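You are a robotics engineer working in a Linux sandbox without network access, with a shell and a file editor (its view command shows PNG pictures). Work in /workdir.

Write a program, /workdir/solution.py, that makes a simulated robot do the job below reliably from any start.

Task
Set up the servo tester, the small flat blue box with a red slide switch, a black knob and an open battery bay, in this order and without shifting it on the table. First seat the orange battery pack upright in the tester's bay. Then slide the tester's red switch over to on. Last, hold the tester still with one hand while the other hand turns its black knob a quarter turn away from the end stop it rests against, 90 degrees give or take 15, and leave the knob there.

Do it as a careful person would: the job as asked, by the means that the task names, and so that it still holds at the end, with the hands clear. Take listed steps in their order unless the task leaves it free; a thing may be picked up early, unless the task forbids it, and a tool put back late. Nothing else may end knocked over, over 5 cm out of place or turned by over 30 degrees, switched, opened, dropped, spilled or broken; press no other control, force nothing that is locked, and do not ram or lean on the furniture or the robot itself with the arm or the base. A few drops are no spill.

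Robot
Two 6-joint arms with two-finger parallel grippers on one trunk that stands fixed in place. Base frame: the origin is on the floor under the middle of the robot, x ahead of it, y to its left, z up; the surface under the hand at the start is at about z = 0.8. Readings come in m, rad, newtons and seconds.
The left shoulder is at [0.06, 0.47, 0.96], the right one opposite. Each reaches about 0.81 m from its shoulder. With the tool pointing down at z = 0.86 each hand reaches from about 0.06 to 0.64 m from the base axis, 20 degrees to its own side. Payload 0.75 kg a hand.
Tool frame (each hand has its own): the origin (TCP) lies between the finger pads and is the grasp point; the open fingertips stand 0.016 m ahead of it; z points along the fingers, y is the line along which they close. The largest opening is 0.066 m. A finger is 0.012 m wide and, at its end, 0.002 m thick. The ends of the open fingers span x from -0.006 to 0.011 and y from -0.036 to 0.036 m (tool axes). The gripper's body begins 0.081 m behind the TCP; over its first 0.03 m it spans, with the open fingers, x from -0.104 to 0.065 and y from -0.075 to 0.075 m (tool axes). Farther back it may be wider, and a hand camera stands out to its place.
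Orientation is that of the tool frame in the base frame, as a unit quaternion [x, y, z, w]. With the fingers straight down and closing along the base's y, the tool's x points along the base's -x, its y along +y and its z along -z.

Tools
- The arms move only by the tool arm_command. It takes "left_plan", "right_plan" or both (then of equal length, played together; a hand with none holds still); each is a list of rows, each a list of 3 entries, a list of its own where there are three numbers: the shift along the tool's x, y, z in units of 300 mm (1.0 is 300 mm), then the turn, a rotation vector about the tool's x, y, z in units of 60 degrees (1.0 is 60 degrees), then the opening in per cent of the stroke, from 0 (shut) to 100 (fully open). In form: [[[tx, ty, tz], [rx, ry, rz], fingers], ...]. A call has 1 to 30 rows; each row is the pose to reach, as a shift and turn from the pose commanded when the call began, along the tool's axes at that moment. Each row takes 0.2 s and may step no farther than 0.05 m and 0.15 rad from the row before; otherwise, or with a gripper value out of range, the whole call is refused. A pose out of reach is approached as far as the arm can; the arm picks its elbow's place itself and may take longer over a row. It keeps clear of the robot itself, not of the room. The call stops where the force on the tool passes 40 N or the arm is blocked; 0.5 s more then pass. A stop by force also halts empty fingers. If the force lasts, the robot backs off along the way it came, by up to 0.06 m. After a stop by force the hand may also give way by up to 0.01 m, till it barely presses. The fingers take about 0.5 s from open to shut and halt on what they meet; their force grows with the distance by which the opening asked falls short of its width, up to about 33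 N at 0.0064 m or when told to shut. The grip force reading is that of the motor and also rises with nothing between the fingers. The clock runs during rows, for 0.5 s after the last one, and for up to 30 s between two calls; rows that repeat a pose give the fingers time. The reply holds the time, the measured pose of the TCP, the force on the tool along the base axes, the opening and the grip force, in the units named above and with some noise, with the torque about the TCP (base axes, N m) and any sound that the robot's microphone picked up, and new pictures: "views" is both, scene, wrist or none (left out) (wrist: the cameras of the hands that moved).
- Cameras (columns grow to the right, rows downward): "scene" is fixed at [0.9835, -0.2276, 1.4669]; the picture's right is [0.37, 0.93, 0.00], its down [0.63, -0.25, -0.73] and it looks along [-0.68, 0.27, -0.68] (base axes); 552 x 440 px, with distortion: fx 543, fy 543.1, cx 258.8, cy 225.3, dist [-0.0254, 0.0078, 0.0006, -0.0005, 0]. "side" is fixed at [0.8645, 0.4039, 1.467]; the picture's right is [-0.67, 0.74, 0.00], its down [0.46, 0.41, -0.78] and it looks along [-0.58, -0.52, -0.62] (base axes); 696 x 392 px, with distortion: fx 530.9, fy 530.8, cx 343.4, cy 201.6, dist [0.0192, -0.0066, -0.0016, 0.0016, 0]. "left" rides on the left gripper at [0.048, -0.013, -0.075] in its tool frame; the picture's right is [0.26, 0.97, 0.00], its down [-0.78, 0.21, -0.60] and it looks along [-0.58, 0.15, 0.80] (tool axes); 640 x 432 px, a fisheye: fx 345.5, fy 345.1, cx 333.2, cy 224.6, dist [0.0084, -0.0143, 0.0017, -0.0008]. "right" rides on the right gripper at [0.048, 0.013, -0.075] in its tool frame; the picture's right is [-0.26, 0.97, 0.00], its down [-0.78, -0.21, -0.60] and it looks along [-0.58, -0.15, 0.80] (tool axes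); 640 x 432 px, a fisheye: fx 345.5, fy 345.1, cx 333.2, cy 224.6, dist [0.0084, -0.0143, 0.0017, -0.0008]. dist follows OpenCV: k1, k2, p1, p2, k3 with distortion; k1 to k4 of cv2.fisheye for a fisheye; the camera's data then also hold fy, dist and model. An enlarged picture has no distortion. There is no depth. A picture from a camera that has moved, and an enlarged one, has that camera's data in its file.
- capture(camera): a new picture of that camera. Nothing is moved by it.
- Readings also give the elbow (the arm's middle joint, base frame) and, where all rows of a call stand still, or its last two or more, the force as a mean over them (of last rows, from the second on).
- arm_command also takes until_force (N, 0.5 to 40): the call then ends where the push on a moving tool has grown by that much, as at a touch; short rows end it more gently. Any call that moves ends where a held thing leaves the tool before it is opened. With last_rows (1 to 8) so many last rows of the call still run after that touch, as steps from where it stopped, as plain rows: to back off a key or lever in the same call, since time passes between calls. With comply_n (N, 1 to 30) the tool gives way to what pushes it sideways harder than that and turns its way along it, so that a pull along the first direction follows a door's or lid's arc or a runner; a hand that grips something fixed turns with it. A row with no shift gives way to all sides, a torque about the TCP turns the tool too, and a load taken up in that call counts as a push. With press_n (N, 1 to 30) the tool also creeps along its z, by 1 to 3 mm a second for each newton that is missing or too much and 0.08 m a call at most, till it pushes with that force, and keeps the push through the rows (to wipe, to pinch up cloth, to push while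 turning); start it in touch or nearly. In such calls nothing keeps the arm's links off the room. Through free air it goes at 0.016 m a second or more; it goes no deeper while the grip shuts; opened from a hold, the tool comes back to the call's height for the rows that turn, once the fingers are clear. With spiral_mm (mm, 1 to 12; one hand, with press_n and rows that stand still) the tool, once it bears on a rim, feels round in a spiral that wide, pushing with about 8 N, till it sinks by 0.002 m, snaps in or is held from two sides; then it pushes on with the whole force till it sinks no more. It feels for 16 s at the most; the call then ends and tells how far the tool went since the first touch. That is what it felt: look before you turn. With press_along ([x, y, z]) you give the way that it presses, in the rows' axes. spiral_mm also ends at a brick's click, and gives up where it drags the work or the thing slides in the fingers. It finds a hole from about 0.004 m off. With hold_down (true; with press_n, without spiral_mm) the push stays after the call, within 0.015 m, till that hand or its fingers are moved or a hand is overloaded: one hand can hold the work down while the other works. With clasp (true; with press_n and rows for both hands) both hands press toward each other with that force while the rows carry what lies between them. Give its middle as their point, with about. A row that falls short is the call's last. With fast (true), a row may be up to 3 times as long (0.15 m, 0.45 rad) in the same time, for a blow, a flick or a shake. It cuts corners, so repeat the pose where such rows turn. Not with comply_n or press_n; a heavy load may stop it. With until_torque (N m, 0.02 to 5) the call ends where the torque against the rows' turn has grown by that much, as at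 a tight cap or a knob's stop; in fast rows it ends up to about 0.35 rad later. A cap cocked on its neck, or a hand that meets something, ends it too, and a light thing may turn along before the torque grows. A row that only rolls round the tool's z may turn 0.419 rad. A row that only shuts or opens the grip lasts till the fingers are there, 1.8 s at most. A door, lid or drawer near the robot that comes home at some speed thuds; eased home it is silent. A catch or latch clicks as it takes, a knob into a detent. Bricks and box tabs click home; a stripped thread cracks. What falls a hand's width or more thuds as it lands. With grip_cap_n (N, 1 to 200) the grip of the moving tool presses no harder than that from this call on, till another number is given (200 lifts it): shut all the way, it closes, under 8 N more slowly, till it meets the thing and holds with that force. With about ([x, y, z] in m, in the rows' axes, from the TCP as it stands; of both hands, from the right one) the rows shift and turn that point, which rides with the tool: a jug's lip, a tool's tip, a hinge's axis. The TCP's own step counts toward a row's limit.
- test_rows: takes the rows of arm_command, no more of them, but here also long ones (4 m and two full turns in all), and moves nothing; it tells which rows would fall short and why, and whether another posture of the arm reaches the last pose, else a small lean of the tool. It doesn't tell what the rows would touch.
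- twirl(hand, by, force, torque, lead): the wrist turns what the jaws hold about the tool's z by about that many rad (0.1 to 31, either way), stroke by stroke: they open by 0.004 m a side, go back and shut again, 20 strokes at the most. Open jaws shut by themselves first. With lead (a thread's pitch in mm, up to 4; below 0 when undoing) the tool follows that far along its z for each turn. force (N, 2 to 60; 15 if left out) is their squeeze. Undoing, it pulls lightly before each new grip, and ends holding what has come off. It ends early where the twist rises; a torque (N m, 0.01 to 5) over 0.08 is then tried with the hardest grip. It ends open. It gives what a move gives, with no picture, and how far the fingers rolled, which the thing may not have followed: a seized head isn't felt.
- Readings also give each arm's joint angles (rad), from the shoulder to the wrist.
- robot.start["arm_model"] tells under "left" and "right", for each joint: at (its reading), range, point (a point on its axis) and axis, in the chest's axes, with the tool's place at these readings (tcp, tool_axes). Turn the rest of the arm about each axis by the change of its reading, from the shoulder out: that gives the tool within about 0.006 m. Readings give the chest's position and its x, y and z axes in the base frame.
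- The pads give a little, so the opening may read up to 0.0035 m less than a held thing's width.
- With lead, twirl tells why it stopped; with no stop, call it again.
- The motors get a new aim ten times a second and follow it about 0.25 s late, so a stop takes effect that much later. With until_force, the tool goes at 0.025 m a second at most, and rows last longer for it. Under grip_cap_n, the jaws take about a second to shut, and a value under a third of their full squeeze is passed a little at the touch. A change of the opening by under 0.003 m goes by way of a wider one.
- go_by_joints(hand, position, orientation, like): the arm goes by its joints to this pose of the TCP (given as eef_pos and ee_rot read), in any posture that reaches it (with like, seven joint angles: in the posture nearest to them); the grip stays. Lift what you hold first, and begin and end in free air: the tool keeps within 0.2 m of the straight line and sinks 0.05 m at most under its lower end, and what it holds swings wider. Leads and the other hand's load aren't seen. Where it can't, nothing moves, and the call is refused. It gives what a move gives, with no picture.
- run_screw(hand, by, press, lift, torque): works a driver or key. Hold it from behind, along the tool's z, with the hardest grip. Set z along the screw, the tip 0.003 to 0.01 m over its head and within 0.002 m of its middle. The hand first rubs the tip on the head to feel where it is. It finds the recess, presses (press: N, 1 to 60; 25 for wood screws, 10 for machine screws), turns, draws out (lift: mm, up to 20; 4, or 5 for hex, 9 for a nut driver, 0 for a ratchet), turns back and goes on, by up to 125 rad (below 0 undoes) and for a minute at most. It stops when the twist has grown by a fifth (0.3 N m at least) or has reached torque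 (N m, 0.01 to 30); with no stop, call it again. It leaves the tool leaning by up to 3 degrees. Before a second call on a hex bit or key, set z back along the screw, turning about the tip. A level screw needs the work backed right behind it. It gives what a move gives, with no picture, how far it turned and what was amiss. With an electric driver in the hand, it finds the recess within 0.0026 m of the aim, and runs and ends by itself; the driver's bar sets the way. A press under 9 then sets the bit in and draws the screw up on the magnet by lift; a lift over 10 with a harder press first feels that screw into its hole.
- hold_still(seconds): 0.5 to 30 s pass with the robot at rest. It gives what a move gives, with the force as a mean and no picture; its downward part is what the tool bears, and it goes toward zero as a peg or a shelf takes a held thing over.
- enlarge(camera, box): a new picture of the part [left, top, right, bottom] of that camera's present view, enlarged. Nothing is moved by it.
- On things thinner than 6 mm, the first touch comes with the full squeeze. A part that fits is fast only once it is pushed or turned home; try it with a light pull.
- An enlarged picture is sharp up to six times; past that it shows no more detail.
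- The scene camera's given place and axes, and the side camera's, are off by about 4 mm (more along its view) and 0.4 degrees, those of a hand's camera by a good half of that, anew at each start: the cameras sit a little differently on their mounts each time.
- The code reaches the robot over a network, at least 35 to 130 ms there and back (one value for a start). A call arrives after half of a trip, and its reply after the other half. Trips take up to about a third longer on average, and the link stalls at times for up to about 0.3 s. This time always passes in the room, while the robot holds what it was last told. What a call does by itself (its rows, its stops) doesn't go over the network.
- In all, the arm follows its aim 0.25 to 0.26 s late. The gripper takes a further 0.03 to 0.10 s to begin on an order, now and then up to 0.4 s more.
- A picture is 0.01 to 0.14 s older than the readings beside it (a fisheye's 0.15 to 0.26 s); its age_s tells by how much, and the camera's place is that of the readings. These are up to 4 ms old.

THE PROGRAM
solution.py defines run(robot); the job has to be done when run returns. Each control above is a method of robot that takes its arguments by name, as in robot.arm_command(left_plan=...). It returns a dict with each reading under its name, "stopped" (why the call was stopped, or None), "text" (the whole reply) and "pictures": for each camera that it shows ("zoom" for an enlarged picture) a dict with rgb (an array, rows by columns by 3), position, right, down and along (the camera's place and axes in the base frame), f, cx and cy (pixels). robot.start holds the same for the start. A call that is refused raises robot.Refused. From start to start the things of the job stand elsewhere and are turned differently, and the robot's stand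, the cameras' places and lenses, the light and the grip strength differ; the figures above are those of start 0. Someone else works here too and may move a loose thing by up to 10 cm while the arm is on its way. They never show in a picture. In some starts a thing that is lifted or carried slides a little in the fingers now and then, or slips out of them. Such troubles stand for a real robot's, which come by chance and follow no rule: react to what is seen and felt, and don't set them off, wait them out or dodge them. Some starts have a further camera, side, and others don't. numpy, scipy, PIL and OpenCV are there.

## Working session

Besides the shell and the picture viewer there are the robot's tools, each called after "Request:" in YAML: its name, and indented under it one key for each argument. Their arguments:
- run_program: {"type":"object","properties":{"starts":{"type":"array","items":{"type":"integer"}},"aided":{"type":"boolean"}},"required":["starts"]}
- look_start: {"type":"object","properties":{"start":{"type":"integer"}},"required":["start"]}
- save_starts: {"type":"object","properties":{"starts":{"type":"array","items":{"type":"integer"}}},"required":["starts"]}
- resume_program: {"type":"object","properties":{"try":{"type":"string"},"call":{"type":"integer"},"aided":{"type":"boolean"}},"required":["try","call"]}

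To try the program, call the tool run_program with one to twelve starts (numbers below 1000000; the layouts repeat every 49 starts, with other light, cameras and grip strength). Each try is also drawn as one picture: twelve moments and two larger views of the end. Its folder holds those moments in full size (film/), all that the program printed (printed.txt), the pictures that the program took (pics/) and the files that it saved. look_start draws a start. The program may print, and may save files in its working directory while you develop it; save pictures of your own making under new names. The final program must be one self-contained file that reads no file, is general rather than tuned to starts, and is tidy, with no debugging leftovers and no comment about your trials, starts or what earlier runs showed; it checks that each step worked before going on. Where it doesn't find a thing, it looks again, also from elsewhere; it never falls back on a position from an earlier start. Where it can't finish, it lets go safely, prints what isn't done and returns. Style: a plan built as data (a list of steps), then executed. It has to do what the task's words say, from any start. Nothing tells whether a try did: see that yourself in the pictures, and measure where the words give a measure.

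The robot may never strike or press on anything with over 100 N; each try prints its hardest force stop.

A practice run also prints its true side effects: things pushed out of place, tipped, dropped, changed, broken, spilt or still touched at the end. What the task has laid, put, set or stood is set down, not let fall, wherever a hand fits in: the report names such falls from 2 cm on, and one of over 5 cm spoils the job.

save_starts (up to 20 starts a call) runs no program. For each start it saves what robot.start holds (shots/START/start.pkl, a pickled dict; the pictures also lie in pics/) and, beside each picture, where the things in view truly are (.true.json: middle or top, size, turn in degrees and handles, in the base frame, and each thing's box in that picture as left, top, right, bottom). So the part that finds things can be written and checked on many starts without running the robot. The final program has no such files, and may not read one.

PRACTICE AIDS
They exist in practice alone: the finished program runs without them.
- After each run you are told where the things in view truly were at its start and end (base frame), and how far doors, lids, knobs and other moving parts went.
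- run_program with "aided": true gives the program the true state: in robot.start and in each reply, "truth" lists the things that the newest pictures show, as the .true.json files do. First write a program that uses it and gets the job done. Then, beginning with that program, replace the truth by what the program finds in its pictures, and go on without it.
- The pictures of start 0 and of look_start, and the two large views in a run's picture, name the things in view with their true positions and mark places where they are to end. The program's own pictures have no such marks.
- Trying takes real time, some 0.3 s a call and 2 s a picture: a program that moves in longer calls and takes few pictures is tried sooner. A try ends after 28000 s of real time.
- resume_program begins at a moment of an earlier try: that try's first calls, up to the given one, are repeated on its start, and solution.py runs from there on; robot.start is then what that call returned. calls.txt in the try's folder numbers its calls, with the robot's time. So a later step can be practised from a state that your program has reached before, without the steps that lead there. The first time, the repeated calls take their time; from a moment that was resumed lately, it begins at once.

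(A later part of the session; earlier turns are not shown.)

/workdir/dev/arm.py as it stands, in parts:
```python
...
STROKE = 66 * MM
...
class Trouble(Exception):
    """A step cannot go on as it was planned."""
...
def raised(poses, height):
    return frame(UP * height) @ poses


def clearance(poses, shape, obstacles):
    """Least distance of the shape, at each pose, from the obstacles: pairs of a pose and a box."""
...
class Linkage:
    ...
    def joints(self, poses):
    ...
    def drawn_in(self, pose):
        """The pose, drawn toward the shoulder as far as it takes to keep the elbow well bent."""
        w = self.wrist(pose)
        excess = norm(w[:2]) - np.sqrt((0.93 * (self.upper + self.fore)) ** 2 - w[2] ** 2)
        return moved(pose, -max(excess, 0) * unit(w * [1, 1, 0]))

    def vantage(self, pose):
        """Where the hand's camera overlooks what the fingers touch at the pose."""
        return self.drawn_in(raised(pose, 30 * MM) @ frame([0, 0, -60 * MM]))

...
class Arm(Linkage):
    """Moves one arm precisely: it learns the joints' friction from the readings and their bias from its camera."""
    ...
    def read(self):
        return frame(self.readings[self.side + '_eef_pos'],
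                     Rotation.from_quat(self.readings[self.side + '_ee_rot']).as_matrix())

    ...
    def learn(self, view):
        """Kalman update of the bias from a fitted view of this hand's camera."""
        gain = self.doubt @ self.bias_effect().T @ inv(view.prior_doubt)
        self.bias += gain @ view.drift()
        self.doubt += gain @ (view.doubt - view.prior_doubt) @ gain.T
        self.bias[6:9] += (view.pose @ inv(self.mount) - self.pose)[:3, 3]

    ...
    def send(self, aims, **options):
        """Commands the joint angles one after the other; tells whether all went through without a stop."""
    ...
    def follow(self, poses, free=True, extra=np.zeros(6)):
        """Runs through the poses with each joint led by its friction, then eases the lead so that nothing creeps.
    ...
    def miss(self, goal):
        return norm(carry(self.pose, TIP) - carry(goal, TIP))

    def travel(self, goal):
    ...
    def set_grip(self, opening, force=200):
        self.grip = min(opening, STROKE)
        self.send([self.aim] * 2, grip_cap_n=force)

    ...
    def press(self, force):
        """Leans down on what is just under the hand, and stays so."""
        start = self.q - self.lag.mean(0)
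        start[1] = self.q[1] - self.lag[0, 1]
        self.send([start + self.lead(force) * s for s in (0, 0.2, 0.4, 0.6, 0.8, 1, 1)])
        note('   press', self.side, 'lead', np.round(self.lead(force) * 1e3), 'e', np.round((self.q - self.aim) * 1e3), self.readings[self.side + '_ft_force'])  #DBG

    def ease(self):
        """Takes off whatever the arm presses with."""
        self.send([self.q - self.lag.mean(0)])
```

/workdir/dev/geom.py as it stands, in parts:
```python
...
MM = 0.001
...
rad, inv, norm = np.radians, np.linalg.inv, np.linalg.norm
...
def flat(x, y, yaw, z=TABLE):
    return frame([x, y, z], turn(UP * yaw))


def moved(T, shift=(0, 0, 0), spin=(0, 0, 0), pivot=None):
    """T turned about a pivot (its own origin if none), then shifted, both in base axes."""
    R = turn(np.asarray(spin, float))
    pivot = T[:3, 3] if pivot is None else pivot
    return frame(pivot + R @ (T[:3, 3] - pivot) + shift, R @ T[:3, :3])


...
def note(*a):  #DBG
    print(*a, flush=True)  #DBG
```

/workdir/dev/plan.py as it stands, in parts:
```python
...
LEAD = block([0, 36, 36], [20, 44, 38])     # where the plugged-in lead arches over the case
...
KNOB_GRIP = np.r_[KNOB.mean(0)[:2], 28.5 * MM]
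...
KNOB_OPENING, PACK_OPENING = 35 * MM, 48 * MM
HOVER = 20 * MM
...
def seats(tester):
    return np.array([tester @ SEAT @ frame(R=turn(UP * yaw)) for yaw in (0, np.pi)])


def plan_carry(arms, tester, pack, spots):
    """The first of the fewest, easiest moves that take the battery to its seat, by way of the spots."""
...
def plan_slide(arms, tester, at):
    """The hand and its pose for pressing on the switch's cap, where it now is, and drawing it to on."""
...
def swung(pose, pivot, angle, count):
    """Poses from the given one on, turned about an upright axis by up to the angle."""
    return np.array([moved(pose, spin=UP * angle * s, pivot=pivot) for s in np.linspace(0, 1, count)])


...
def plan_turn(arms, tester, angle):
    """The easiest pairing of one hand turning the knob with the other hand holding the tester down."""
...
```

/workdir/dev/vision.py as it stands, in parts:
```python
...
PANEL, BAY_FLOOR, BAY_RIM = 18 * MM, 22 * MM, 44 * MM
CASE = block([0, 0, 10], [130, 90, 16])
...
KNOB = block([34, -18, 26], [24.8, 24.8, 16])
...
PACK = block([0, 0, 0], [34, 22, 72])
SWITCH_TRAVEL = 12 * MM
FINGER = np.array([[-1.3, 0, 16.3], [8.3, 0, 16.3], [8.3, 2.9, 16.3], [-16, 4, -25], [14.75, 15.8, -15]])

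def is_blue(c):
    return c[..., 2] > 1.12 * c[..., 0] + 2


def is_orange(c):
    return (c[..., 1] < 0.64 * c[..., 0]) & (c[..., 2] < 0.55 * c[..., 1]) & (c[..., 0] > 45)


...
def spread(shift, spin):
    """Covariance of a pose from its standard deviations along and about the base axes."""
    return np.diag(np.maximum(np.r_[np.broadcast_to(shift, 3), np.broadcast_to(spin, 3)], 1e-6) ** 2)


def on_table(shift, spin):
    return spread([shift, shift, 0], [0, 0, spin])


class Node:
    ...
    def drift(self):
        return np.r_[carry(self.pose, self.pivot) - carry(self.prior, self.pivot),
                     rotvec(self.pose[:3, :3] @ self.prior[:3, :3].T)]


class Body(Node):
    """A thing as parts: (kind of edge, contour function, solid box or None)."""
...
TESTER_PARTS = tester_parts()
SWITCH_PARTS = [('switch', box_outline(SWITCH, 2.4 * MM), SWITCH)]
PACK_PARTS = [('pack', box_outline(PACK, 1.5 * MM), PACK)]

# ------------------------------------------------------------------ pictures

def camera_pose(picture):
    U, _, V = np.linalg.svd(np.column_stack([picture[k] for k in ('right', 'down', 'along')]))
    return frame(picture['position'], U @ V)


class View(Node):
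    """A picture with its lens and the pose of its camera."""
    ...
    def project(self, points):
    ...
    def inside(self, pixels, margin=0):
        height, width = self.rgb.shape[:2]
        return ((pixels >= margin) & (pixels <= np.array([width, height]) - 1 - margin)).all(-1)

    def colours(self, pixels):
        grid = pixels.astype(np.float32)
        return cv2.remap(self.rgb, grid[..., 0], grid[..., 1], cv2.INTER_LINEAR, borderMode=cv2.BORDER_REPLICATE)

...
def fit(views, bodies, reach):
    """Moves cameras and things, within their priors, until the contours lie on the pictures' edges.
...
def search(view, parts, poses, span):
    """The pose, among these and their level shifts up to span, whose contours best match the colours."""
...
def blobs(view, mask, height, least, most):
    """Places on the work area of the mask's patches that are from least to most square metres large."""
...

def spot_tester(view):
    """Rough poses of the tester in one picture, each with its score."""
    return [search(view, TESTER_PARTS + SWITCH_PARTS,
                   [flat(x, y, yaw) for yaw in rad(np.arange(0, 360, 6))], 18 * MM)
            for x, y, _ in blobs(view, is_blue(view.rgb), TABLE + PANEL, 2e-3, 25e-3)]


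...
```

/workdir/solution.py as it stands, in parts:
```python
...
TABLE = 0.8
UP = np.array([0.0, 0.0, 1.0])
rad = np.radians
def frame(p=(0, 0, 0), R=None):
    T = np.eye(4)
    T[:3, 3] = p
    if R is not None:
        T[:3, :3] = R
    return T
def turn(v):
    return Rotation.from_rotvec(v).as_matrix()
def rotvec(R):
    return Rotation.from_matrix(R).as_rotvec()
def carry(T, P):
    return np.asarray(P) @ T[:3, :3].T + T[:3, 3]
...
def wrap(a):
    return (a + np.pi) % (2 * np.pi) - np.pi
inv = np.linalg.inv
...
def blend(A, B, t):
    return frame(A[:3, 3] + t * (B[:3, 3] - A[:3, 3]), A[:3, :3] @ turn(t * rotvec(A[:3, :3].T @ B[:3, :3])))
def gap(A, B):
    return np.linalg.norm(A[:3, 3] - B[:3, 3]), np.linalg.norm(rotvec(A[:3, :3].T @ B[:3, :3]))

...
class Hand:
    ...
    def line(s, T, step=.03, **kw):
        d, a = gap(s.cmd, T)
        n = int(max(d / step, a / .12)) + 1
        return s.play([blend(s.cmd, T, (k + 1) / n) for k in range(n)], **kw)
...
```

```bash
cd /workdir/dev; python3 - <<'E'
v=open('vision.py').read()
a=v.index('def spot_tester')
v=v[:a]+'''def quality(tally):
    """Share of the edge pieces looked at that agree; it is low where only a few were in view."""
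    agree, looked = tally.reshape(-1, 2).sum(0)
    return agree / (looked + 20)


def spot_tester(view):
    """The likeliest rough pose of the tester in one picture, or None."""
    options = [search(view, TESTER_PARTS + SWITCH_PARTS, [flat(x, y, rad(yaw)) for yaw in range(0, 360, 6)], 18 * MM)
               for x, y, _ in blobs(view, is_blue(view.rgb), TABLE + PANEL, 2e-3, 25e-3)]
    return max([(0.25, None)] + options, key=lambda option: option[0])[1]


def fit_resting_pack(views, place, others):
    """Quality and pose of the battery, standing or lying, that best explains an orange patch at the place."""
    eye = views[0].pose[:3, 3]
    options = []
    for (height, R), yaw in itertools.product(RESTS, range(0, 180, 30)):
        middle = eye + (place - eye) * (TABLE + height - eye[2]) / (place[2] - eye[2])
        pack = Body(PACK_PARTS, frame(middle, turn(UP * rad(yaw)) @ R), on_table(10 * MM, rad(20)))
        options.append((quality(fit(views, [pack] + others, 10 * MM)[:, 0]), pack.pose))
    return max(options, key=lambda option: option[0])


def pointer_in(view, tester):
    """Contrast and direction, on the tester's panel, of the white line on the knob."""
    angles = rad(np.arange(360))
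    spokes = np.c_[np.cos(angles), np.sin(angles), 0 * angles][:, None] * np.linspace(4, 9, 11)[:, None] * MM
    pixels = view.project(carry(tester, np.r_[KNOB.mean(0)[:2], KNOB[1, 2]] + spokes))
    if not view.inside(pixels).all():
        return 0.0, 0.0
    level = np.percentile(view.colours(pixels).min(-1), 30, axis=1)
    level -= np.maximum(np.roll(level, 25), np.roll(level, -25))
    near = level.argmax() + np.arange(-12, 13)
    weight = np.maximum(level[near % 360] - level.max() / 2, 1e-6)
    return level.max(), wrap(rad(near @ weight / weight.sum()))
'''
v=v.replace("FINGER = np","RESTS = [(PACK[1, 2], np.eye(3)), (PACK[1, 1], turn([np.pi / 2, 0, 0])), (PACK[1, 0], turn([0, np.pi / 2, 0]))]\nFINGER = np")
open('vision.py','w').write(v)
E
cat > bench.py <<'E'
from plan import *
# ------------------------------------------------------------------ keeping track of the things

GOOD = 0.28     # least quality of a fit that is believed


class Bench:
    """What is known of the tester, its switch and the battery pack, kept up to date from pictures."""

    def __init__(self, robot):
        self.robot = robot
        pictures = robot.start['pictures']
        self.cameras = {name: View(pictures[name], camera_pose(pictures[name]))
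                        for name in ('scene', 'side') if name in pictures}
        self.tester = self.pack = None
        self.slid = 0.0

    def bodies(self, doubt=spread(0, 0)):
        return [Body(TESTER_PARTS, self.tester, doubt), Body(SWITCH_PARTS, self.tester @ frame([self.slid, 0, 0]), doubt)]

    def overview(self, name):
        return View(self.robot.capture(camera=name)['pictures'][name], self.cameras[name].pose)

    def closeups(self, point, radius, names=None):
        """Enlarged pictures of a place from the fixed cameras that have it in view."""
        views = []
        for name in names or self.cameras:
            camera = self.cameras[name]
            middle, half = camera.project(point), camera.picture['f'] * radius / norm(point - camera.pose[:3, 3])
            if camera.inside(middle):
                box = np.clip([middle - half, middle + half], 0, camera.rgb.shape[1::-1]).astype(int).ravel()
                views.append(View(self.robot.enlarge(camera=name, box=box.tolist())['pictures']['zoom'], camera.pose))
        return views

    def find_tester(self, fresh=True):
        """Finds the tester anywhere on the table, and makes the fixed cameras agree on where it is."""
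        found = {}
        for name, camera in self.cameras.items():
            rough = spot_tester(self.overview(name) if fresh else camera)
            for view in self.closeups(rough[:3, 3] + UP * PANEL, 90 * MM, [name]) if rough is not None else []:
                view = View(view.picture, view.pose, spread(4 * MM, rad(0.4)))
                tester = Body(TESTER_PARTS, rough, on_table(20 * MM, rad(10)))
                q = quality(fit([view], [tester], 10 * MM)); note('tester in', name, '%.2f' % q, show(tester.pose))  #DBG
                if q > GOOD:
                    found[name] = tester.pose, view.pose
        if not found:
            raise Trouble('the tester is not to be seen')
        poses = [tester for tester, _ in found.values()]
        self.tester = blend(poses[0], poses[-1], 0.5)
        for name, (tester, camera) in found.items():
            self.cameras[name].pose = self.tester @ inv(tester) @ camera

    def find_pack(self, fresh=True):
        """Finds the battery pack standing or lying anywhere on the table."""
        for name, camera in self.cameras.items():
            view = self.overview(name) if fresh else camera
            for place in blobs(view, is_orange(view.rgb), TABLE + 0.035, 3e-4, 5e-3):
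                score, pose = fit_resting_pack(self.closeups(place, 65 * MM, [name]), place, [])
                note('pack in', name, '%.2f' % score, show(pose))  #DBG
                if score > GOOD + 0.1:
                    self.pack = pose
                    return
        raise Trouble('the battery pack is not to be seen')

    def inspect(self, extra=()):
        """Looks at the tester closely, notes where it and its switch are, and gives the pictures."""
        views = self.closeups(self.tester[:3, 3] + UP * 35 * MM, 90 * MM)
        tester = Body(TESTER_PARTS, self.tester, on_table(4 * MM, rad(3)))
        score = quality(fit(views, [tester] + [Body([(None, None, PACK)], self.pack)], 6 * MM)[:, 0])
        note('inspect %.2f' % score, show(inv(self.tester) @ tester.pose))  #DBG
        if score < GOOD * 0.7:
            raise Trouble('the tester is not where it was')
        self.tester = tester.pose
        return views

    def measure_switch(self, views):
        options = []
        for slid in np.linspace(0, SWITCH_TRAVEL, 4):
            switch = Body(SWITCH_PARTS, self.tester @ frame([slid, 0, 0]), on_table(2 * MM, 0))
            agree = fit(views, [switch, Body([(None, None, PACK)], self.pack)], 4 * MM)[:, 0, 0].sum()
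            options.append((agree, (inv(self.tester) @ switch.pose)[0, 3]))
        agree, slid = max(options)
        note('switch', np.round(options, 4).tolist())  #DBG
        if agree < 5:
            raise Trouble('the switch is not to be seen')
        self.slid = float(np.clip(slid, 0, SWITCH_TRAVEL))

    def measure_knob(self, views):
        options = [pointer_in(view, self.tester) for view in views]
        note('pointer', [(round(c), round(np.degrees(a), 1)) for c, a in options])  #DBG
        contrast, angle = max(options)
        if contrast < 20:
            raise Trouble("the knob's pointer is not to be seen")
        return angle

    def sight(self, arm, pack_doubt=None):
        """Calibrates the arm on what its camera sees: the tester, or the battery if its doubt is given."""
        seen = arm.view()
        options = []
        for guided in (False, True):
            view = View(seen.picture, seen.pose, seen.doubt, arm.pose[:3, 3])
            bodies = self.bodies() + [Body(PACK_PARTS, self.pack, on_table(2 * MM, rad(5)) if pack_doubt is None else pack_doubt)]
            target = bodies[0 if pack_doubt is None else 2]
            apparent = search(view, target.parts, [target.pose], 27 * MM)[1] if guided else target.pose
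            if apparent is not None:
                view.pose = moved(view.pose, (target.pose - apparent)[:3, 3])
                tally = fit([view], bodies, 10 * MM)
                options.append((quality(tally[0, bodies.index(target)]), view, bodies[2].pose))
        score, view, pack = max(options, key=lambda option: option[0])
        note('sight', arm.side, [round(o[0], 2) for o in options], np.round(view.drift() * [1e3, 1e3, 1e3, 57, 57, 57], 1), 'sd', np.round(np.sqrt(np.diag(view.doubt))[:3] * 1e3, 1), 'pack', show(inv(self.pack) @ pack))  #DBG
        keep('sight', [view], self.bodies() + [Body(PACK_PARTS, pack)])  #DBG
        if score < GOOD:
            raise Trouble(f'the {arm.side} camera does not see what it should')
        arm.learn(view)
        if pack_doubt is not None:
            self.pack = pack
        return view

    def track_pack(self, arm, expected, reach):
        """Where the battery in the hand is, from the hand's camera and the fixed ones."""
        hand = arm.view()
        views = [View(hand.picture, hand.pose)] + self.closeups(expected[:3, 3] - UP * 25 * MM, 90 * MM)
        pack = Body(PACK_PARTS, expected, spread(4 * MM, rad(6)))
        tally = fit(views, [pack] + self.bodies(), reach)
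        note('track', tally[:, 0].tolist(), 'tester', tally[:, 1].tolist(), show(inv(expected) @ pack.pose), 'sd', np.round(np.sqrt(np.diag(pack.doubt)) * [1e3, 1e3, 1e3, 57, 57, 57], 1))  #DBG
        keep('track', views, [pack] + self.bodies())  #DBG
        if quality(tally[:, 0]) < GOOD:
            raise Trouble('the battery pack is not in the hand as it should be')
        self.pack = pack.pose
E
cat > job.py <<'E'
from bench import *
# ------------------------------------------------------------------ the job

QUARTER_TURN = rad(90)
DIAL_MIDDLE = rad(90)       # direction of the knob's pointer midway between its end stops


class Job:
    def __init__(self, robot):
        readings = dict(robot.start)
        self.arms = [Arm(robot, side, readings) for side in ('left', 'right')]
        self.bench = Bench(robot)
        self.knob_start = None
        self.turned = 0.0

    def park(self, *arms):
        for arm in arms:
            if arm.miss(arm.home) > 30 * MM:
                arm.travel(arm.home)

    def enter(self, arm, pose, opening):
        """Brings the hand to just above a pose at the tester, calibrating it on the way."""
        arm.grip = opening
        arm.travel(arm.vantage(pose))
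        self.bench.sight(arm)
        arm.move(raised(pose, HOVER))
        self.bench.sight(arm)

    def descend(self, arm, pose, within=1.0 * MM):
        arm.move(raised(pose, 9 * MM), 1.5 * within)
        arm.move(pose, within)

    def leave(self, arm, pose):
        arm.follow(line(arm.pose, raised(pose, HOVER)) + line(raised(pose, HOVER), arm.vantage(pose)), free=False)

    # ---- survey

    def survey(self):
        self.bench.find_tester(False)
        self.bench.find_pack(False)

    def surveyed(self):
        return self.bench.tester is not None and self.bench.pack is not None

    # ---- battery pack

    def spots(self):
        spots = np.array([flat(x, y, 0) for x in (0.36, 0.42, 0.48) for y in (-0.06, 0, 0.06, 0.12)])
        room = clearance(spots, np.zeros((1, 4)), [(self.bench.tester, CASE), (self.bench.tester, LEAD)])
        return spots[room > 60 * MM, :2, 3]

    def carry_pack(self):
        bench = self.bench
        move, to_seat = plan_carry(self.arms, bench.tester, bench.pack, self.spots())
        arm = move.arm
        self.park(*[other for other in self.arms if other is not arm])
        arm.grip = STROKE
        if to_seat:
            arm.travel(arm.vantage(move.goal @ move.grasp))
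            bench.sight(arm)
        self.pick(arm, move)
        self.put(arm, move, to_seat)

    def pick(self, arm, move):
        bench = self.bench
        arm.travel(arm.vantage(bench.pack @ move.grasp))
        bench.sight(arm, on_table(3 * MM, rad(5)))
        arm.move(blend(bench.pack @ move.grasp, arm.vantage(bench.pack @ move.grasp), 0.45))
        bench.sight(arm, on_table(3 * MM, rad(5)))
        arm.move(bench.pack @ move.grasp, 1.2 * MM)
        bench.sight(arm, on_table(3 * MM, rad(5)))
        if arm.miss(bench.pack @ move.grasp) > 2 * MM:
            arm.move(bench.pack @ move.grasp, 1.2 * MM)
        arm.set_grip(0)
        note('gripped', arm.opening, move.width, show(inv(bench.pack @ move.grasp) @ arm.pose))  #DBG
        if abs(arm.opening - move.width + 1.5 * MM) > 3.5 * MM:
            raise Trouble('the fingers did not close on the battery pack')

    def put(self, arm, move, to_seat):
        bench = self.bench
        depth = BAY_RIM - BAY_FLOOR if to_seat else 0
        held = inv(arm.pose) @ bench.pack
        above = raised(move.goal, depth + 22 * MM)
        arm.travel(arm.drawn_in(above @ inv(held)))
        bench.track_pack(arm, arm.pose @ held, 10 * MM)
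        held = inv(arm.pose) @ bench.pack
        arm.move(raised(move.goal, depth + 14 * MM) @ inv(held))
        above = raised(move.goal, depth + 6 * MM)
        for _ in range(3):
            arm.move(above @ inv(held), 0.8 * MM)
            bench.track_pack(arm, arm.pose @ held, 4 * MM)
            held = inv(arm.pose) @ bench.pack
            note('off', show(inv(above) @ bench.pack))  #DBG
            if norm((inv(above) @ bench.pack)[:2, 3]) < 1.0 * MM:
                break
        arm.follow(line(arm.pose, raised(move.goal, 2 * MM) @ inv(held), 8 * MM), free=False)
        note('lowered', show(inv(move.goal) @ arm.pose @ held))  #DBG
        arm.press(6)
        note('pressed', show(inv(move.goal) @ arm.pose @ held))  #DBG
        truth(self)  #DBG
        arm.ease()
        arm.set_grip(move.width + 16 * MM)
        bench.pack = arm.pose @ held
        self.leave(arm, arm.pose)

    def pack_seated(self):
        bench = self.bench
        views = bench.inspect()
        seat = min(seats(bench.tester), key=lambda seat: gap(seat, bench.pack)[1])
        pack = Body(PACK_PARTS, seat, spread([1.5 * MM, 1.5 * MM, 4 * MM], rad(3)))
        score = quality(fit(views, [pack] + bench.bodies(), 6 * MM)[:, 0])
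        note('seated? %.2f' % score, show(inv(seat) @ pack.pose))  #DBG
        keep('seated', views, [pack] + bench.bodies())  #DBG
        distance, angle = gap(seat, pack.pose)
        if score > GOOD and distance < 4 * MM and angle < rad(8):
            bench.pack = pack.pose
            bench.measure_switch(views)
            self.knob_start = bench.measure_knob(views)
            return True
        bench.find_pack()
        return False

    # ---- switch

    def slide_switch(self):
        bench = self.bench
        arm, pose = plan_slide(self.arms, bench.tester, bench.slid)
        self.park(*[other for other in self.arms if other is not arm])
        self.enter(arm, pose, 0)
        self.descend(arm, pose)
        arm.press(6)
        note('on cap', show(inv(bench.tester) @ arm.pose), show(inv(bench.tester) @ pose))  #DBG
        truth(self)  #DBG
        start, way = arm.pose, bench.tester[:3, 0]
        base = arm.aim.copy()
        for ahead in np.arange(4, 30, 3) * MM:
            dq = arm.joints(moved(start, way * ahead)) - arm.joints(start)
            arm.send([base + dq] * 2)
            gone = (arm.pose - start)[:3, 3] @ bench.tester[:3, :3]
            note('   slide', round(ahead * 1e3), np.round(gone * 1e3, 1), np.round((arm.q - arm.aim) * 1e3), arm.readings[arm.side + '_ft_force'], [l for l in arm.readings['text'].split('\n') if 'sound' in l or 'click' in l])  #DBG
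            if gone[0] > SWITCH_TRAVEL - bench.slid:
                break
        truth(self)  #DBG
        arm.ease()
        self.leave(arm, arm.pose)

    def switched_on(self):
        self.bench.measure_switch(self.bench.inspect())
        return self.bench.slid > SWITCH_TRAVEL - 1.2 * MM

    # ---- knob

    def turn_knob(self):
        bench = self.bench
        way = np.sign(wrap(DIAL_MIDDLE - self.knob_start))
        arm, start, stroke, holder, hold = plan_turn(self.arms, bench.tester, way * (QUARTER_TURN - self.turned))
        self.park(arm)
        self.enter(holder, hold, 0)
        self.descend(holder, hold)
        holder.press(6)
        note('holding', show(inv(bench.tester) @ holder.pose), show(inv(bench.tester) @ hold))  #DBG
        truth(self)  #DBG
        self.enter(arm, start, KNOB_OPENING)
        for _ in range(9):
            rest = QUARTER_TURN - self.turned
            if abs(rest) < rad(6):
                break
            self.descend(arm, start)
            arm.set_grip(0, 12)
            note('knob gripped', arm.opening, show(inv(start) @ arm.pose))  #DBG
            angle = way * np.clip(rest, -abs(stroke), abs(stroke))
            arc = swung(arm.pose, carry(bench.tester, KNOB_GRIP), angle, int(abs(angle) / rad(4)) + 2)
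            arm.follow(list(arc[1:]), free=False)
            arm.set_grip(KNOB_OPENING)
            arm.move(raised(arm.pose, HOVER))
            views = bench.inspect() + [bench.sight(arm)]
            self.turned = way * wrap(bench.measure_knob(views) - self.knob_start)
            note('turned', np.degrees(self.turned), 'holder', show(inv(hold) @ holder.pose))  #DBG
            truth(self)  #DBG
            arm.follow(list(swung(arm.pose, carry(bench.tester, KNOB_GRIP), -angle, int(abs(angle) / rad(7)) + 2)[1:]))
        self.leave(arm, start)
        self.park(arm)
        holder.ease()
        self.leave(holder, hold)
        self.park(holder)

    def knob_turned(self):
        way = np.sign(wrap(DIAL_MIDDLE - self.knob_start))
        self.turned = way * wrap(self.bench.measure_knob(self.bench.inspect()) - self.knob_start)
        return abs(self.turned - QUARTER_TURN) < rad(9)


Step = namedtuple('Step', 'name act check tries')

PLAN = [
    Step('find the tester and the battery pack', Job.survey, Job.surveyed, 1),
    Step('seat the battery pack in the bay', Job.carry_pack, Job.pack_seated, 3),
    Step('slide the switch to on', Job.slide_switch, Job.switched_on, 2),
    Step('turn the knob a quarter turn', Job.turn_knob, Job.knob_turned, 1),
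]


def run(robot):
    job = Job(robot)
    for index, step in enumerate(PLAN):
        for _ in range(step.tries):
            note('==', step.name)  #DBG
            step.act(job)
            if step.check(job):
                break
        else:
            print('Not done:', '; '.join(later.name for later in PLAN[index:]))
            return
E
cat > devtail.py <<'E'


# ---- development only
import pickle, traceback, time
KEPT = []
np.set_printoptions(linewidth=220, suppress=True)


def show(T):
    return '[%s | %s]' % (' '.join('%.1f' % v for v in T[:3, 3] * 1e3), ' '.join('%.1f' % v for v in np.degrees(rotvec(T[:3, :3]))))


def keep(tag, views, bodies):
    KEPT.append((tag, [(v.picture, v.pose.copy()) for v in views], [(b.parts[0][0], b.pose.copy()) for b in bodies]))


def truth(job):
    r = job.bench.robot.last_truth
    if r is None:
        return
    r = job.bench.robot.enlarge(camera='scene', box=[0, 0, 500, 390]).get('truth', [])
    note('   TRUTH', '; '.join('%s %s' % (t['name'][-7:], t['now'] if 'now' in t else (t['centre'], t['yaw'], t['tilt'])) for t in r if 'now' in t and 'tester' in t['name'] or t['name'] in ('battery pack', 'servo tester')))


class Recorder:
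    def __init__(self, robot):
        self.robot, self.start, self.Refused, self.log = robot, robot.start, robot.Refused, []
        self.last_truth = robot.start.get('truth')

    def __getattr__(self, name):
        def call(**kw):
            r = getattr(self.robot, name)(**kw)
            self.log.append((name, kw, r))
            extra = [l for l in r['text'].split('\n') if not l.startswith(('left', 'right', 'chest', 'clock')) and 'times;' not in l]
            if extra and name != 'capture':
                note('   TEXT', extra)
            return r
        return call


plain_run = run


def run(robot):
    rec = Recorder(robot)
    try:
        plain_run(rec)
    except Exception:
        print(traceback.format_exc())
    finally:
        print('calls', len(rec.log), 'pictures', sum(len(r.get('pictures', {})) for _, _, r in rec.log), 'clock', max([r.get('clock', 0) for _, _, r in rec.log] + [0]))
        pickle.dump(dict(start=robot.start, log=rec.log, kept=KEPT), open('log.pkl', 'wb'))
E
cat > build.py <<'E'
import sys,re
dev='dev' in sys.argv
parts=[]
for m in('geom','vision','arm','plan','bench','job'):
    L=open(f'/workdir/dev/{m}.py').read().split('\n')
    if m!='geom': L=L[1:]
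    if not dev: L=[l for l in L if not l.endswith('#DBG')]
    parts.append('\n'.join(L).strip('\n'))
s='\n\n\n'.join(parts)+'\n'
if dev: s+=open('/workdir/dev/devtail.py').read()
for a in sys.argv[2:]: s+='\n'+open('/workdir/dev/'+a).read()
open('/workdir/solution.py','w').write(s)
compile(s,'s','exec'); print(len(s.split('\n')),'lines')
E
python3 build.py dev; python3 -m pyflakes ../solution.py 2>&1 | head
```

```text
1369 lines
python3.13: No module named pyflakes
```

Request:
run_program:
  starts: [8]
  aided: true

```text
start 8: the program ran to its end; ended at 112 s after 65 calls; force stops 0; side effects: none; picture: runs/007_start8/film.png
truly, at the start (base frame, m): battery pack middle [0.507, 0.166, 0.836], turned 151.0 degrees; servo tester bay top [0.383, -0.01, 0.822], turned -68.0 degrees; servo tester switch middle [0.337, -0.02, 0.825], slid to 0.0 (shut 0.0, open 0.012); servo tester middle [0.377, -0.053, 0.822], turned -68.0 degrees; servo tester knob middle [0.373, -0.091, 0.826], turned to -70.0 degrees (shut -70.0, open 70.0); extension lead plug middle [0.394, -0.046, 0.825], turned -68.0 degrees; servo extension lead middle [0.639, -0.034, 0.806]
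truly, at the end (base frame, m): battery pack middle [0.381, -0.008, 0.858], turned 112.0 degrees; servo tester bay top [0.383, -0.01, 0.822], turned -67.0 degrees; servo tester switch middle [0.342, -0.031, 0.825], slid to 0.0118 (shut 0.0, open 0.012); servo tester middle [0.377, -0.053, 0.822], turned -67.0 degrees; servo tester knob middle [0.373, -0.091, 0.826], turned to -70.0 degrees (shut -70.0, open 70.0); extension lead plug middle [0.394, -0.046, 0.825], turned -67.0 degrees; servo extension lead middle [0.639, -0.034, 0.806]; banana plug middle [0.694, -0.171, 0.803], turned 107.0 degrees; extension lead socket middle [0.738, -0.075, 0.803], turned -90.0 degrees
truly, parts that move: servo tester switch slides from 0 (shut) to 12 (open) mm: 0 at the start, 0 to 12 on the way, 11.8 at the end; servo tester knob turns from -70 (shut) to 70 (open) degrees: -70 at the start, -70 to -70 on the way, -70 at the end; servo tester bay contact slides from 0 (shut) to 2 (open) mm: -0 at the start, -0 to 2.1 on the way, 2.1 at the end; throttle knob turns from -60 (shut) to 60 (open) degrees: -60 at the start, -60 to -60 on the way, -60 at the end; thrust stand arming switch slides from 0 (shut) to 12 (open) mm: 0 at the start, 0 to 0 on the way, 0 at the end
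3 | -124.5 123.5 14.0] [-45.5 -20.1 50.9 | -124.6 123.3 13.9]
   TRUTH ry pack ([0.381, -0.008, 0.858], 112.0, 0);  switch 0.0005;  tester ([0.377, -0.053, 0.822], -67.0, 0); er knob -70.0
   slide 4 [ 1.3 -0.  -0.1] [  5.  -8. -17.  -4.  -1.   7.] [8.3, 14.7, 15.8] []
   slide 7 [ 5.   0.  -0.1] [  3.  -9. -15.  -4.  -2.   6.] [7.6, 13.6, 17.1] []
   slide 10 [ 7.8 -0.2  0. ] [  4.  -8. -16.  -5.   1.   6.] [7.5, 13.3, 17.0] []
   TEXT ['heard: click']
   slide 13 [10.6 -0.1  0. ] [  5.  -8. -18.  -5.   1.   6.] [7.2, 12.7, 16.1] ['heard: click']
   slide 16 [11.5 -0.2 -0.1] [  8.  -6. -21.  -6.  -0.   9.] [7.9, 15.8, 17.0] []
   slide 19 [11.8 -0.3 -0. ] [ 11.  -5. -20.  -1.  -8.  10.] [9.3, 20.0, 14.7] []
   TRUTH ry pack ([0.381, -0.008, 0.858], 112.0, 0);  switch 0.012;  tester ([0.377, -0.053, 0.822], -67.0, 0); er knob -70.0
    93.7 r n14 way +--++- miss [-1 19  1  2 -2 -4] mm [-0.1 -0.6 -9.9] lag [[-1, 2], [6, 26], [-2, 14], [-3, 3], [-3, 8], [-1, 2]]
inspect 0.75 [0.1 -0.1 -0.0 | -0.0 0.0 0.0]
switch [[1.0, 0.0004], [3.0, 0.0044], [25.0, 0.0117], [25.0, 0.0118]]
== turn the knob a quarter turn
turn cost 1.4 r tilt14 bank  8 bend1.25 lift0.81 -90 hold l tilt40 bank  0 bend1.50 lift0.76 [-55. -26.  24.]
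   102.2 r n19 way --+++- miss [ 1 -1  6  3  1 -3] mm [-1.8  0.1 -1.6] lag [[-1, 3], [6, 25], [4, 14], [0, 3], [-2, 8], [-1, 0]]
   108.3 l n22 way -++--+ miss [ 0 -2  0  5  3 -5] mm [-0.3  0.5  0.5] lag [[0, 2], [4, 27], [-4, 15], [-6, 8], [-3, 5], [-9, 8]]
sight left [np.float64(0.42), np.float64(0.42)] [-0.9  1.4 -0.4  0.2 -0.1  0.1] sd [0.5 0.4 0.4] pack [-0.8 0.2 -0.0 | 0.0 -0.0 -0.9]
   111.6 l n 9 way -+---+ miss [ -3  -2  -1   8  -5 -10] mm [ 0.2 -0.7  1.1] lag [[0, 1], [2, 27], [-4, 14], [-6, 16], [-3, 0], [-18, 8]]
sight left [np.float64(0.26), np.float64(0.26)] [-0.4 -0.1 -0.2 -0.  -0.  -0. ] sd [0.3 0.3 0.2] pack [-0.0 0.1 -0.0 | -0.0 0.0 0.1]
Traceback (most recent call last):
  File "solution.py", line 1363, in run
    plain_run(rec)
    ~~~~~~~~~^^^^^
  File "solution.py", line 1311, in run
    step.act(job)
    ~~~~~~~~^^^^^
  File "solution.py", line 1261, in turn_knob
    self.enter(holder, hold, 0)
    ~~~~~~~~~~^^^^^^^^^^^^^^^^^
  File "solution.py", line 1130, in enter
    self.bench.sight(arm)
    ~~~~~~~~~~~~~~~~^^^^^
  File "solution.py", line 1086, in sight
    raise Trouble(f'the {arm.side} camera does not see what it should')
<run_path>.Trouble: the left camera does not see what it should

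calls 65 pictures 24 clock 111.6
```

```bash
cd /workdir; cut -c1-260 runs/007_start8/printed.txt | head -90
```

```text
== find the tester and the battery pack
tester in scene 0.73 [376.0 -55.1 800.0 | -0.0 -0.0 -67.6]
tester in side 0.70 [372.4 -51.9 800.0 | 0.0 0.0 -67.4]
pack in scene 0.39 [499.7 160.5 836.0 | 0.0 -0.0 154.2]
== seat the battery pack in the bay
carry cost 0.3 l tilt18 bank -0 bend1.27 lift0.74 > l tilt18 bank -0 bend1.01 lift0.84 width 0.022000000000000002 seat
     6.2 r n12 way --+0-- miss [  1 -20  -3  -1  -1  -4] mm [-0.4 -0.1  6.8] lag [[-2, 3], [7, 26], [-1, 14], [-2, 2], [-3, 2], [-2, -1]]
    11.9 l n15 way -+---+ miss [ 2  1 -4  3  6 -1] mm [1.1 1.2 0.3] lag [[-2, 4], [8, 46], [2, 10], [-2, 5], [-3, 9], [-3, 2]]
sight left [np.float64(0.51), np.float64(0.51)] [-4.7 -3.3  4.5 -1.6  0.2  1.3] sd [1.3 1.2 0.7] pack [0.0 -0.0 -0.0 | -0.0 -0.0 0.0]
    15.4 l n10 way +-++-- miss [-2 -1 -4  4 -8 -7] mm [ 1.6 -2.   2.6] lag [[-4, 4], [8, 45], [-2, 10], [2, 5], [-3, 1], [-3, -2]]
sight left [np.float64(0.47), np.float64(0.47)] [-2.1 -0.3 -0.2  0.2 -0.1 -0. ] sd [1.1 1.2 0.7] pack [-1.8 -5.9 0.0 | -0.0 -0.0 -2.0]
    18.5 l n 8 way +++--+ miss [ 4 -1 -4 -5  4  5] mm [1.  0.9 1.7] lag [[-1, 4], [7, 45], [-6, 10], [2, 3], [-3, 6], [2, 3]]
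sight left [np.float64(0.76), np.float64(0.76)] [ 0.6  0.7 -0.4 -0.1  0.   0.1] sd [1.  1.2 0.6] pack [-0.5 -0.5 -0.0 | -0.0 -0.0 0.0]
    21.4 l n 7 way -+++-- miss [-2 -5 11 -2 -4 -4] mm [-2.4  0.2 -0.8] lag [[-1, 3], [2, 45], [5, 10], [0, 3], [-3, 2], [2, 3]]
    23.2 l n 3 way ++-+++ miss [-1  2  2  3  3 -4] mm [-1.4  0.5 -2.2] lag [[-2, 3], [4, 45], [5, 13], [2, 3], [0, 2], [-2, 3]]
    25.1 l n 3 way +----+ miss [ 0  2 -2 -7 -3  4] mm [ 0.3 -1.4 -0. ] lag [[-2, 3], [4, 46], [5, 11], [2, 3], [0, 1], [2, 3]]
    26.9 l n 3 way 0-+++- miss [ 0 -2 -1 -4  1  1] mm [-0.1 -0.8  1.5] lag [[-2, 3], [4, 44], [4, 11], [-2, 3], [1, 2], [2, 4]]
    28.9 l n 3 way 0+++-- miss [ 0  4 -3 -3  0  2] mm [ 0.4 -0.8 -0.8] lag [[-2, 3], [8, 44], [0, 11], [-5, 3], [1, 2], [2, 6]]
sight left [np.float64(0.62), np.float64(0.62)] [-0.   0.1 -0.2 -0.1  0.   0. ] sd [1.1 1.3 0.5] pack [-0.9 -1.1 0.0 | -0.0 -0.0 2.5]
gripped 0.0214 0.022000000000000002 [0.4 -1.3 0.7 | 1.1 -0.1 2.4]
    36.6 l n24 way -++--+ miss [-3  0  3  1 -2 -4] mm [-1.2 -0.6 -0.8] lag [[-2, 0], [8, 44], [3, 11], [-5, 4], [1, 2], [-2, 6]]
track [[51, 78], [12, 78], [46, 78]] tester [[77, 175], [258, 366], [148, 210]] [1.7 1.2 0.5 | 0.1 -0.6 -1.9] sd [0.2 0.2 0.2 0.5 0.4 0.4]
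    39.3 l n 5 way 0+++-- miss [ 1  3 -1  1  0  2] mm [ 0.5  0.3 -1.3] lag [[-2, 0], [10, 44], [2, 11], [-3, 4], [1, 2], [-2, 8]]
    41.4 l n 4 way 0++--+ miss [ 1 -2 -4  0  3 -3] mm [ 0.5 -0.3  2.7] lag [[-2, 0], [8, 44], [-2, 11], [-3, 3], [1, 5], [-5, 8]]
    43.2 l n 3 way 0++0-+ miss [ 1 -2  6  1 -5 -3] mm [ 0.1  0.8 -0.6] lag [[-2, 0], [6, 44], [4, 11], [-3, 3], [1, 2], [-8, 8]]
    45.1 l n 3 way 0+-0++ miss [ 1 -1  7  0 -7  4] mm [ 0.2  0.5 -1.6] lag [[-2, 0], [5, 44], [4, 17], [-3, 3], [-6, 2], [-4, 8]]
    47.1 l n 3 way -0-0+- miss [ 1 -1  4 -1  0 -2] mm [-0.2  0.9 -0.8] lag [[-2, 1], [5, 44], [4, 21], [-3, 3], [-6, 2], [-4, 5]]
    48.9 l n 3 way -+-00+ miss [ 1  1 -6  0  6  0] mm [0.5 0.1 1.3] lag [[-2, 2], [6, 44], [4, 15], [-3, 3], [-6, 2], [-4, 5]]
track [[42, 78], [12, 78], [40, 78]] tester [[69, 153], [262, 395], [169, 248]] [0.1 0.2 0.1 | 0.2 -0.1 -0.6] sd [0.2 0.2 0.2 0.5 0.4 0.5]
off [-0.1 -0.3 1.3 | 0.3 -0.2 -0.6]
    52.7 l n10 way -+++-- miss [ 1  2 -4  1  1 -1] mm [ 1.3 -0.2  0.1] lag [[-2, 2], [6, 44], [4, 15], [-3, 3], [-6, 2], [-4, 5]]
lowered [-0.7 -1.2 2.1 | -0.1 0.1 0.1]
   press left lead [-0. 26. 15.  2.  9. -0.] e [  0. -17.  -5.  -2.  -9.   0.] [4.6, -6.3, 14.8]
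pressed [0.4 -1.2 -0.1 | 0.0 -0.3 0.1]
   TRUTH ry pack ([0.383, -0.009, 0.858], 112.0, 0);  switch 0.0;  tester ([0.377, -0.053, 0.822], -68.0, 0); er knob -70.0
    61.9 l n14 way +--++- miss [ 1  6 -3  2  7 -1] mm [ 0.4  1.  -2.8] lag [[-2, 2], [6, 44], [4, 15], [-3, 3], [-6, 2], [-4, 5]]
inspect 0.67 [-0.0 -0.0 -0.0 | -0.0 0.0 0.0]
seated? 0.54 [1.6 0.9 -0.2 | 0.1 0.6 0.5]
switch [[19.0, 0.0], [19.0, 0.0003], [3.0, 0.0079], [3.0, 0.0119]]
pointer [(177, np.float64(163.7)), (181, np.float64(167.0))]
== slide the switch to on
slide cost 0.1 r tilt10 bank  3 bend1.18 lift0.81
    66.6 l n14 way +-+++- miss [  2 -17  -8  -3   3   2] mm [0.3 0.  7.7] lag [[0, 2], [6, 27], [-4, 15], [-6, 3], [-3, 2], [-4, 8]]
    71.9 r n17 way +++--+ miss [ 1 -4  5  1 -4  1] mm [-0.8 -0.1  0.6] lag [[-1, 3], [3, 26], [4, 14], [-2, 3], [-3, -2], [-1, 0]]
sight right [np.float64(0.54), np.float64(0.54)] [-0.1 -3.6  1.1 -0.9 -0.6 -2.2] sd [0.6 0.9 0.6] pack [-0.1 -0.0 -0.0 | -0.0 0.0 0.1]
    75.3 r n 9 way -+++-- miss [ 0  3 -8  1  9 -4] mm [0.1 0.1 0.5] lag [[-1, 2], [6, 26], [-3, 14], [-1, 3], [-3, 8], [-1, 0]]
sight right [np.float64(0.42), np.float64(0.42)] [-0.7  1.1 -0.8 -0.3 -0.1 -0. ] sd [0.2 0.3 0.4] pack [0.0 0.0 0.0 | 0.0 0.0 0.0]
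    78.0 r n 5 way -+++-0 miss [ 0  0  0 -3  2  3] mm [ 0.2 -0.7 -0.1] lag [[-1, 2], [6, 26], [-3, 14], [-4, 3], [-3, 10], [-1, 0]]
    80.2 r n 5 way 0+++-- miss [ 0  0  2  1 -2  1] mm [ 0.  -0.2 -0.4] lag [[-1, 2], [6, 26], [-2, 14], [-3, 3], [-3, 8], [-1, 2]]
   press right lead [-0. 23. 14.  1.  5. -0.] e [ -1. -14.  -6.  -1.  -7.  -1.] [3.5, 3.8, 14.2]
on cap [-44.9 -19.7 48.3 | -124.5 123.5 14.0] [-45.5 -20.1 50.9 | -124.6 123.3 13.9]
   TRUTH ry pack ([0.381, -0.008, 0.858], 112.0, 0);  switch 0.0005;  tester ([0.377, -0.053, 0.822], -67.0, 0); er knob -70.0
   slide 4 [ 1.3 -0.  -0.1] [  5.  -8. -17.  -4.  -1.   7.] [8.3, 14.7, 15.8] []
   slide 7 [ 5.   0.  -0.1] [  3.  -9. -15.  -4.  -2.   6.] [7.6, 13.6, 17.1] []
   slide 10 [ 7.8 -0.2  0. ] [  4.  -8. -16.  -5.   1.   6.] [7.5, 13.3, 17.0] []
   TEXT ['heard: click']
   slide 13 [10.6 -0.1  0. ] [  5.  -8. -18.  -5.   1.   6.] [7.2, 12.7, 16.1] ['heard: click']
   slide 16 [11.5 -0.2 -0.1] [  8.  -6. -21.  -6.  -0.   9.] [7.9, 15.8, 17.0] []
   slide 19 [11.8 -0.3 -0. ] [ 11.  -5. -20.  -1.  -8.  10.] [9.3, 20.0, 14.7] []
   TRUTH ry pack ([0.381, -0.008, 0.858], 112.0, 0);  switch 0.012;  tester ([0.377, -0.053, 0.822], -67.0, 0); er knob -70.0
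    93.7 r n14 way +--++- miss [-1 19  1  2 -2 -4] mm [-0.1 -0.6 -9.9] lag [[-1, 2], [6, 26], [-2, 14], [-3, 3], [-3, 8], [-1, 2]]
inspect 0.75 [0.1 -0.1 -0.0 | -0.0 0.0 0.0]
switch [[1.0, 0.0004], [3.0, 0.0044], [25.0, 0.0117], [25.0, 0.0118]]
== turn the knob a quarter turn
turn cost 1.4 r tilt14 bank  8 bend1.25 lift0.81 -90 hold l tilt40 bank  0 bend1.50 lift0.76 [-55. -26.  24.]
   102.2 r n19 way --+++- miss [ 1 -1  6  3  1 -3] mm [-1.8  0.1 -1.6] lag [[-1, 3], [6, 25], [4, 14], [0, 3], [-2, 8], [-1, 0]]
   108.3 l n22 way -++--+ miss [ 0 -2  0  5  3 -5] mm [-0.3  0.5  0.5] lag [[0, 2], [4, 27], [-4, 15], [-6, 8], [-3, 5], [-9, 8]]
sight left [np.float64(0.42), np.float64(0.42)] [-0.9  1.4 -0.4  0.2 -0.1  0.1] sd [0.5 0.4 0.4] pack [-0.8 0.2 -0.0 | 0.0 -0.0 -0.9]
   111.6 l n 9 way -+---+ miss [ -3  -2  -1   8  -5 -10] mm [ 0.2 -0.7  1.1] lag [[0, 1], [2, 27], [-4, 14], [-6, 16], [-3, 0], [-18, 8]]
sight left [np.float64(0.26), np.float64(0.26)] [-0.4 -0.1 -0.2 -0.  -0.  -0. ] sd [0.3 0.3 0.2] pack [-0.0 0.1 -0.0 | -0.0 0.0 0.1]
Traceback (most recent call last):
  File "solution.py", line 1363, in run
    plain_run(rec)
    ~~~~~~~~~^^^^^
  File "solution.py", line 1311, in run
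    step.act(job)
    ~~~~~~~~^^^^^
  File "solution.py", line 1261, in turn_knob
    self.enter(holder, hold, 0)
    ~~~~~~~~~~^^^^^^^^^^^^^^^^^
  File "solution.py", line 1130, in enter
    self.bench.sight(arm)
    ~~~~~~~~~~~~~~~~^^^^^
  File "solution.py", line 1086, in sight
    raise Trouble(f'the {arm.side} camera does not see what it should')
<run_path>.Trouble: the left camera does not see what it should

calls 65 pictures 24 clock 111.6
```

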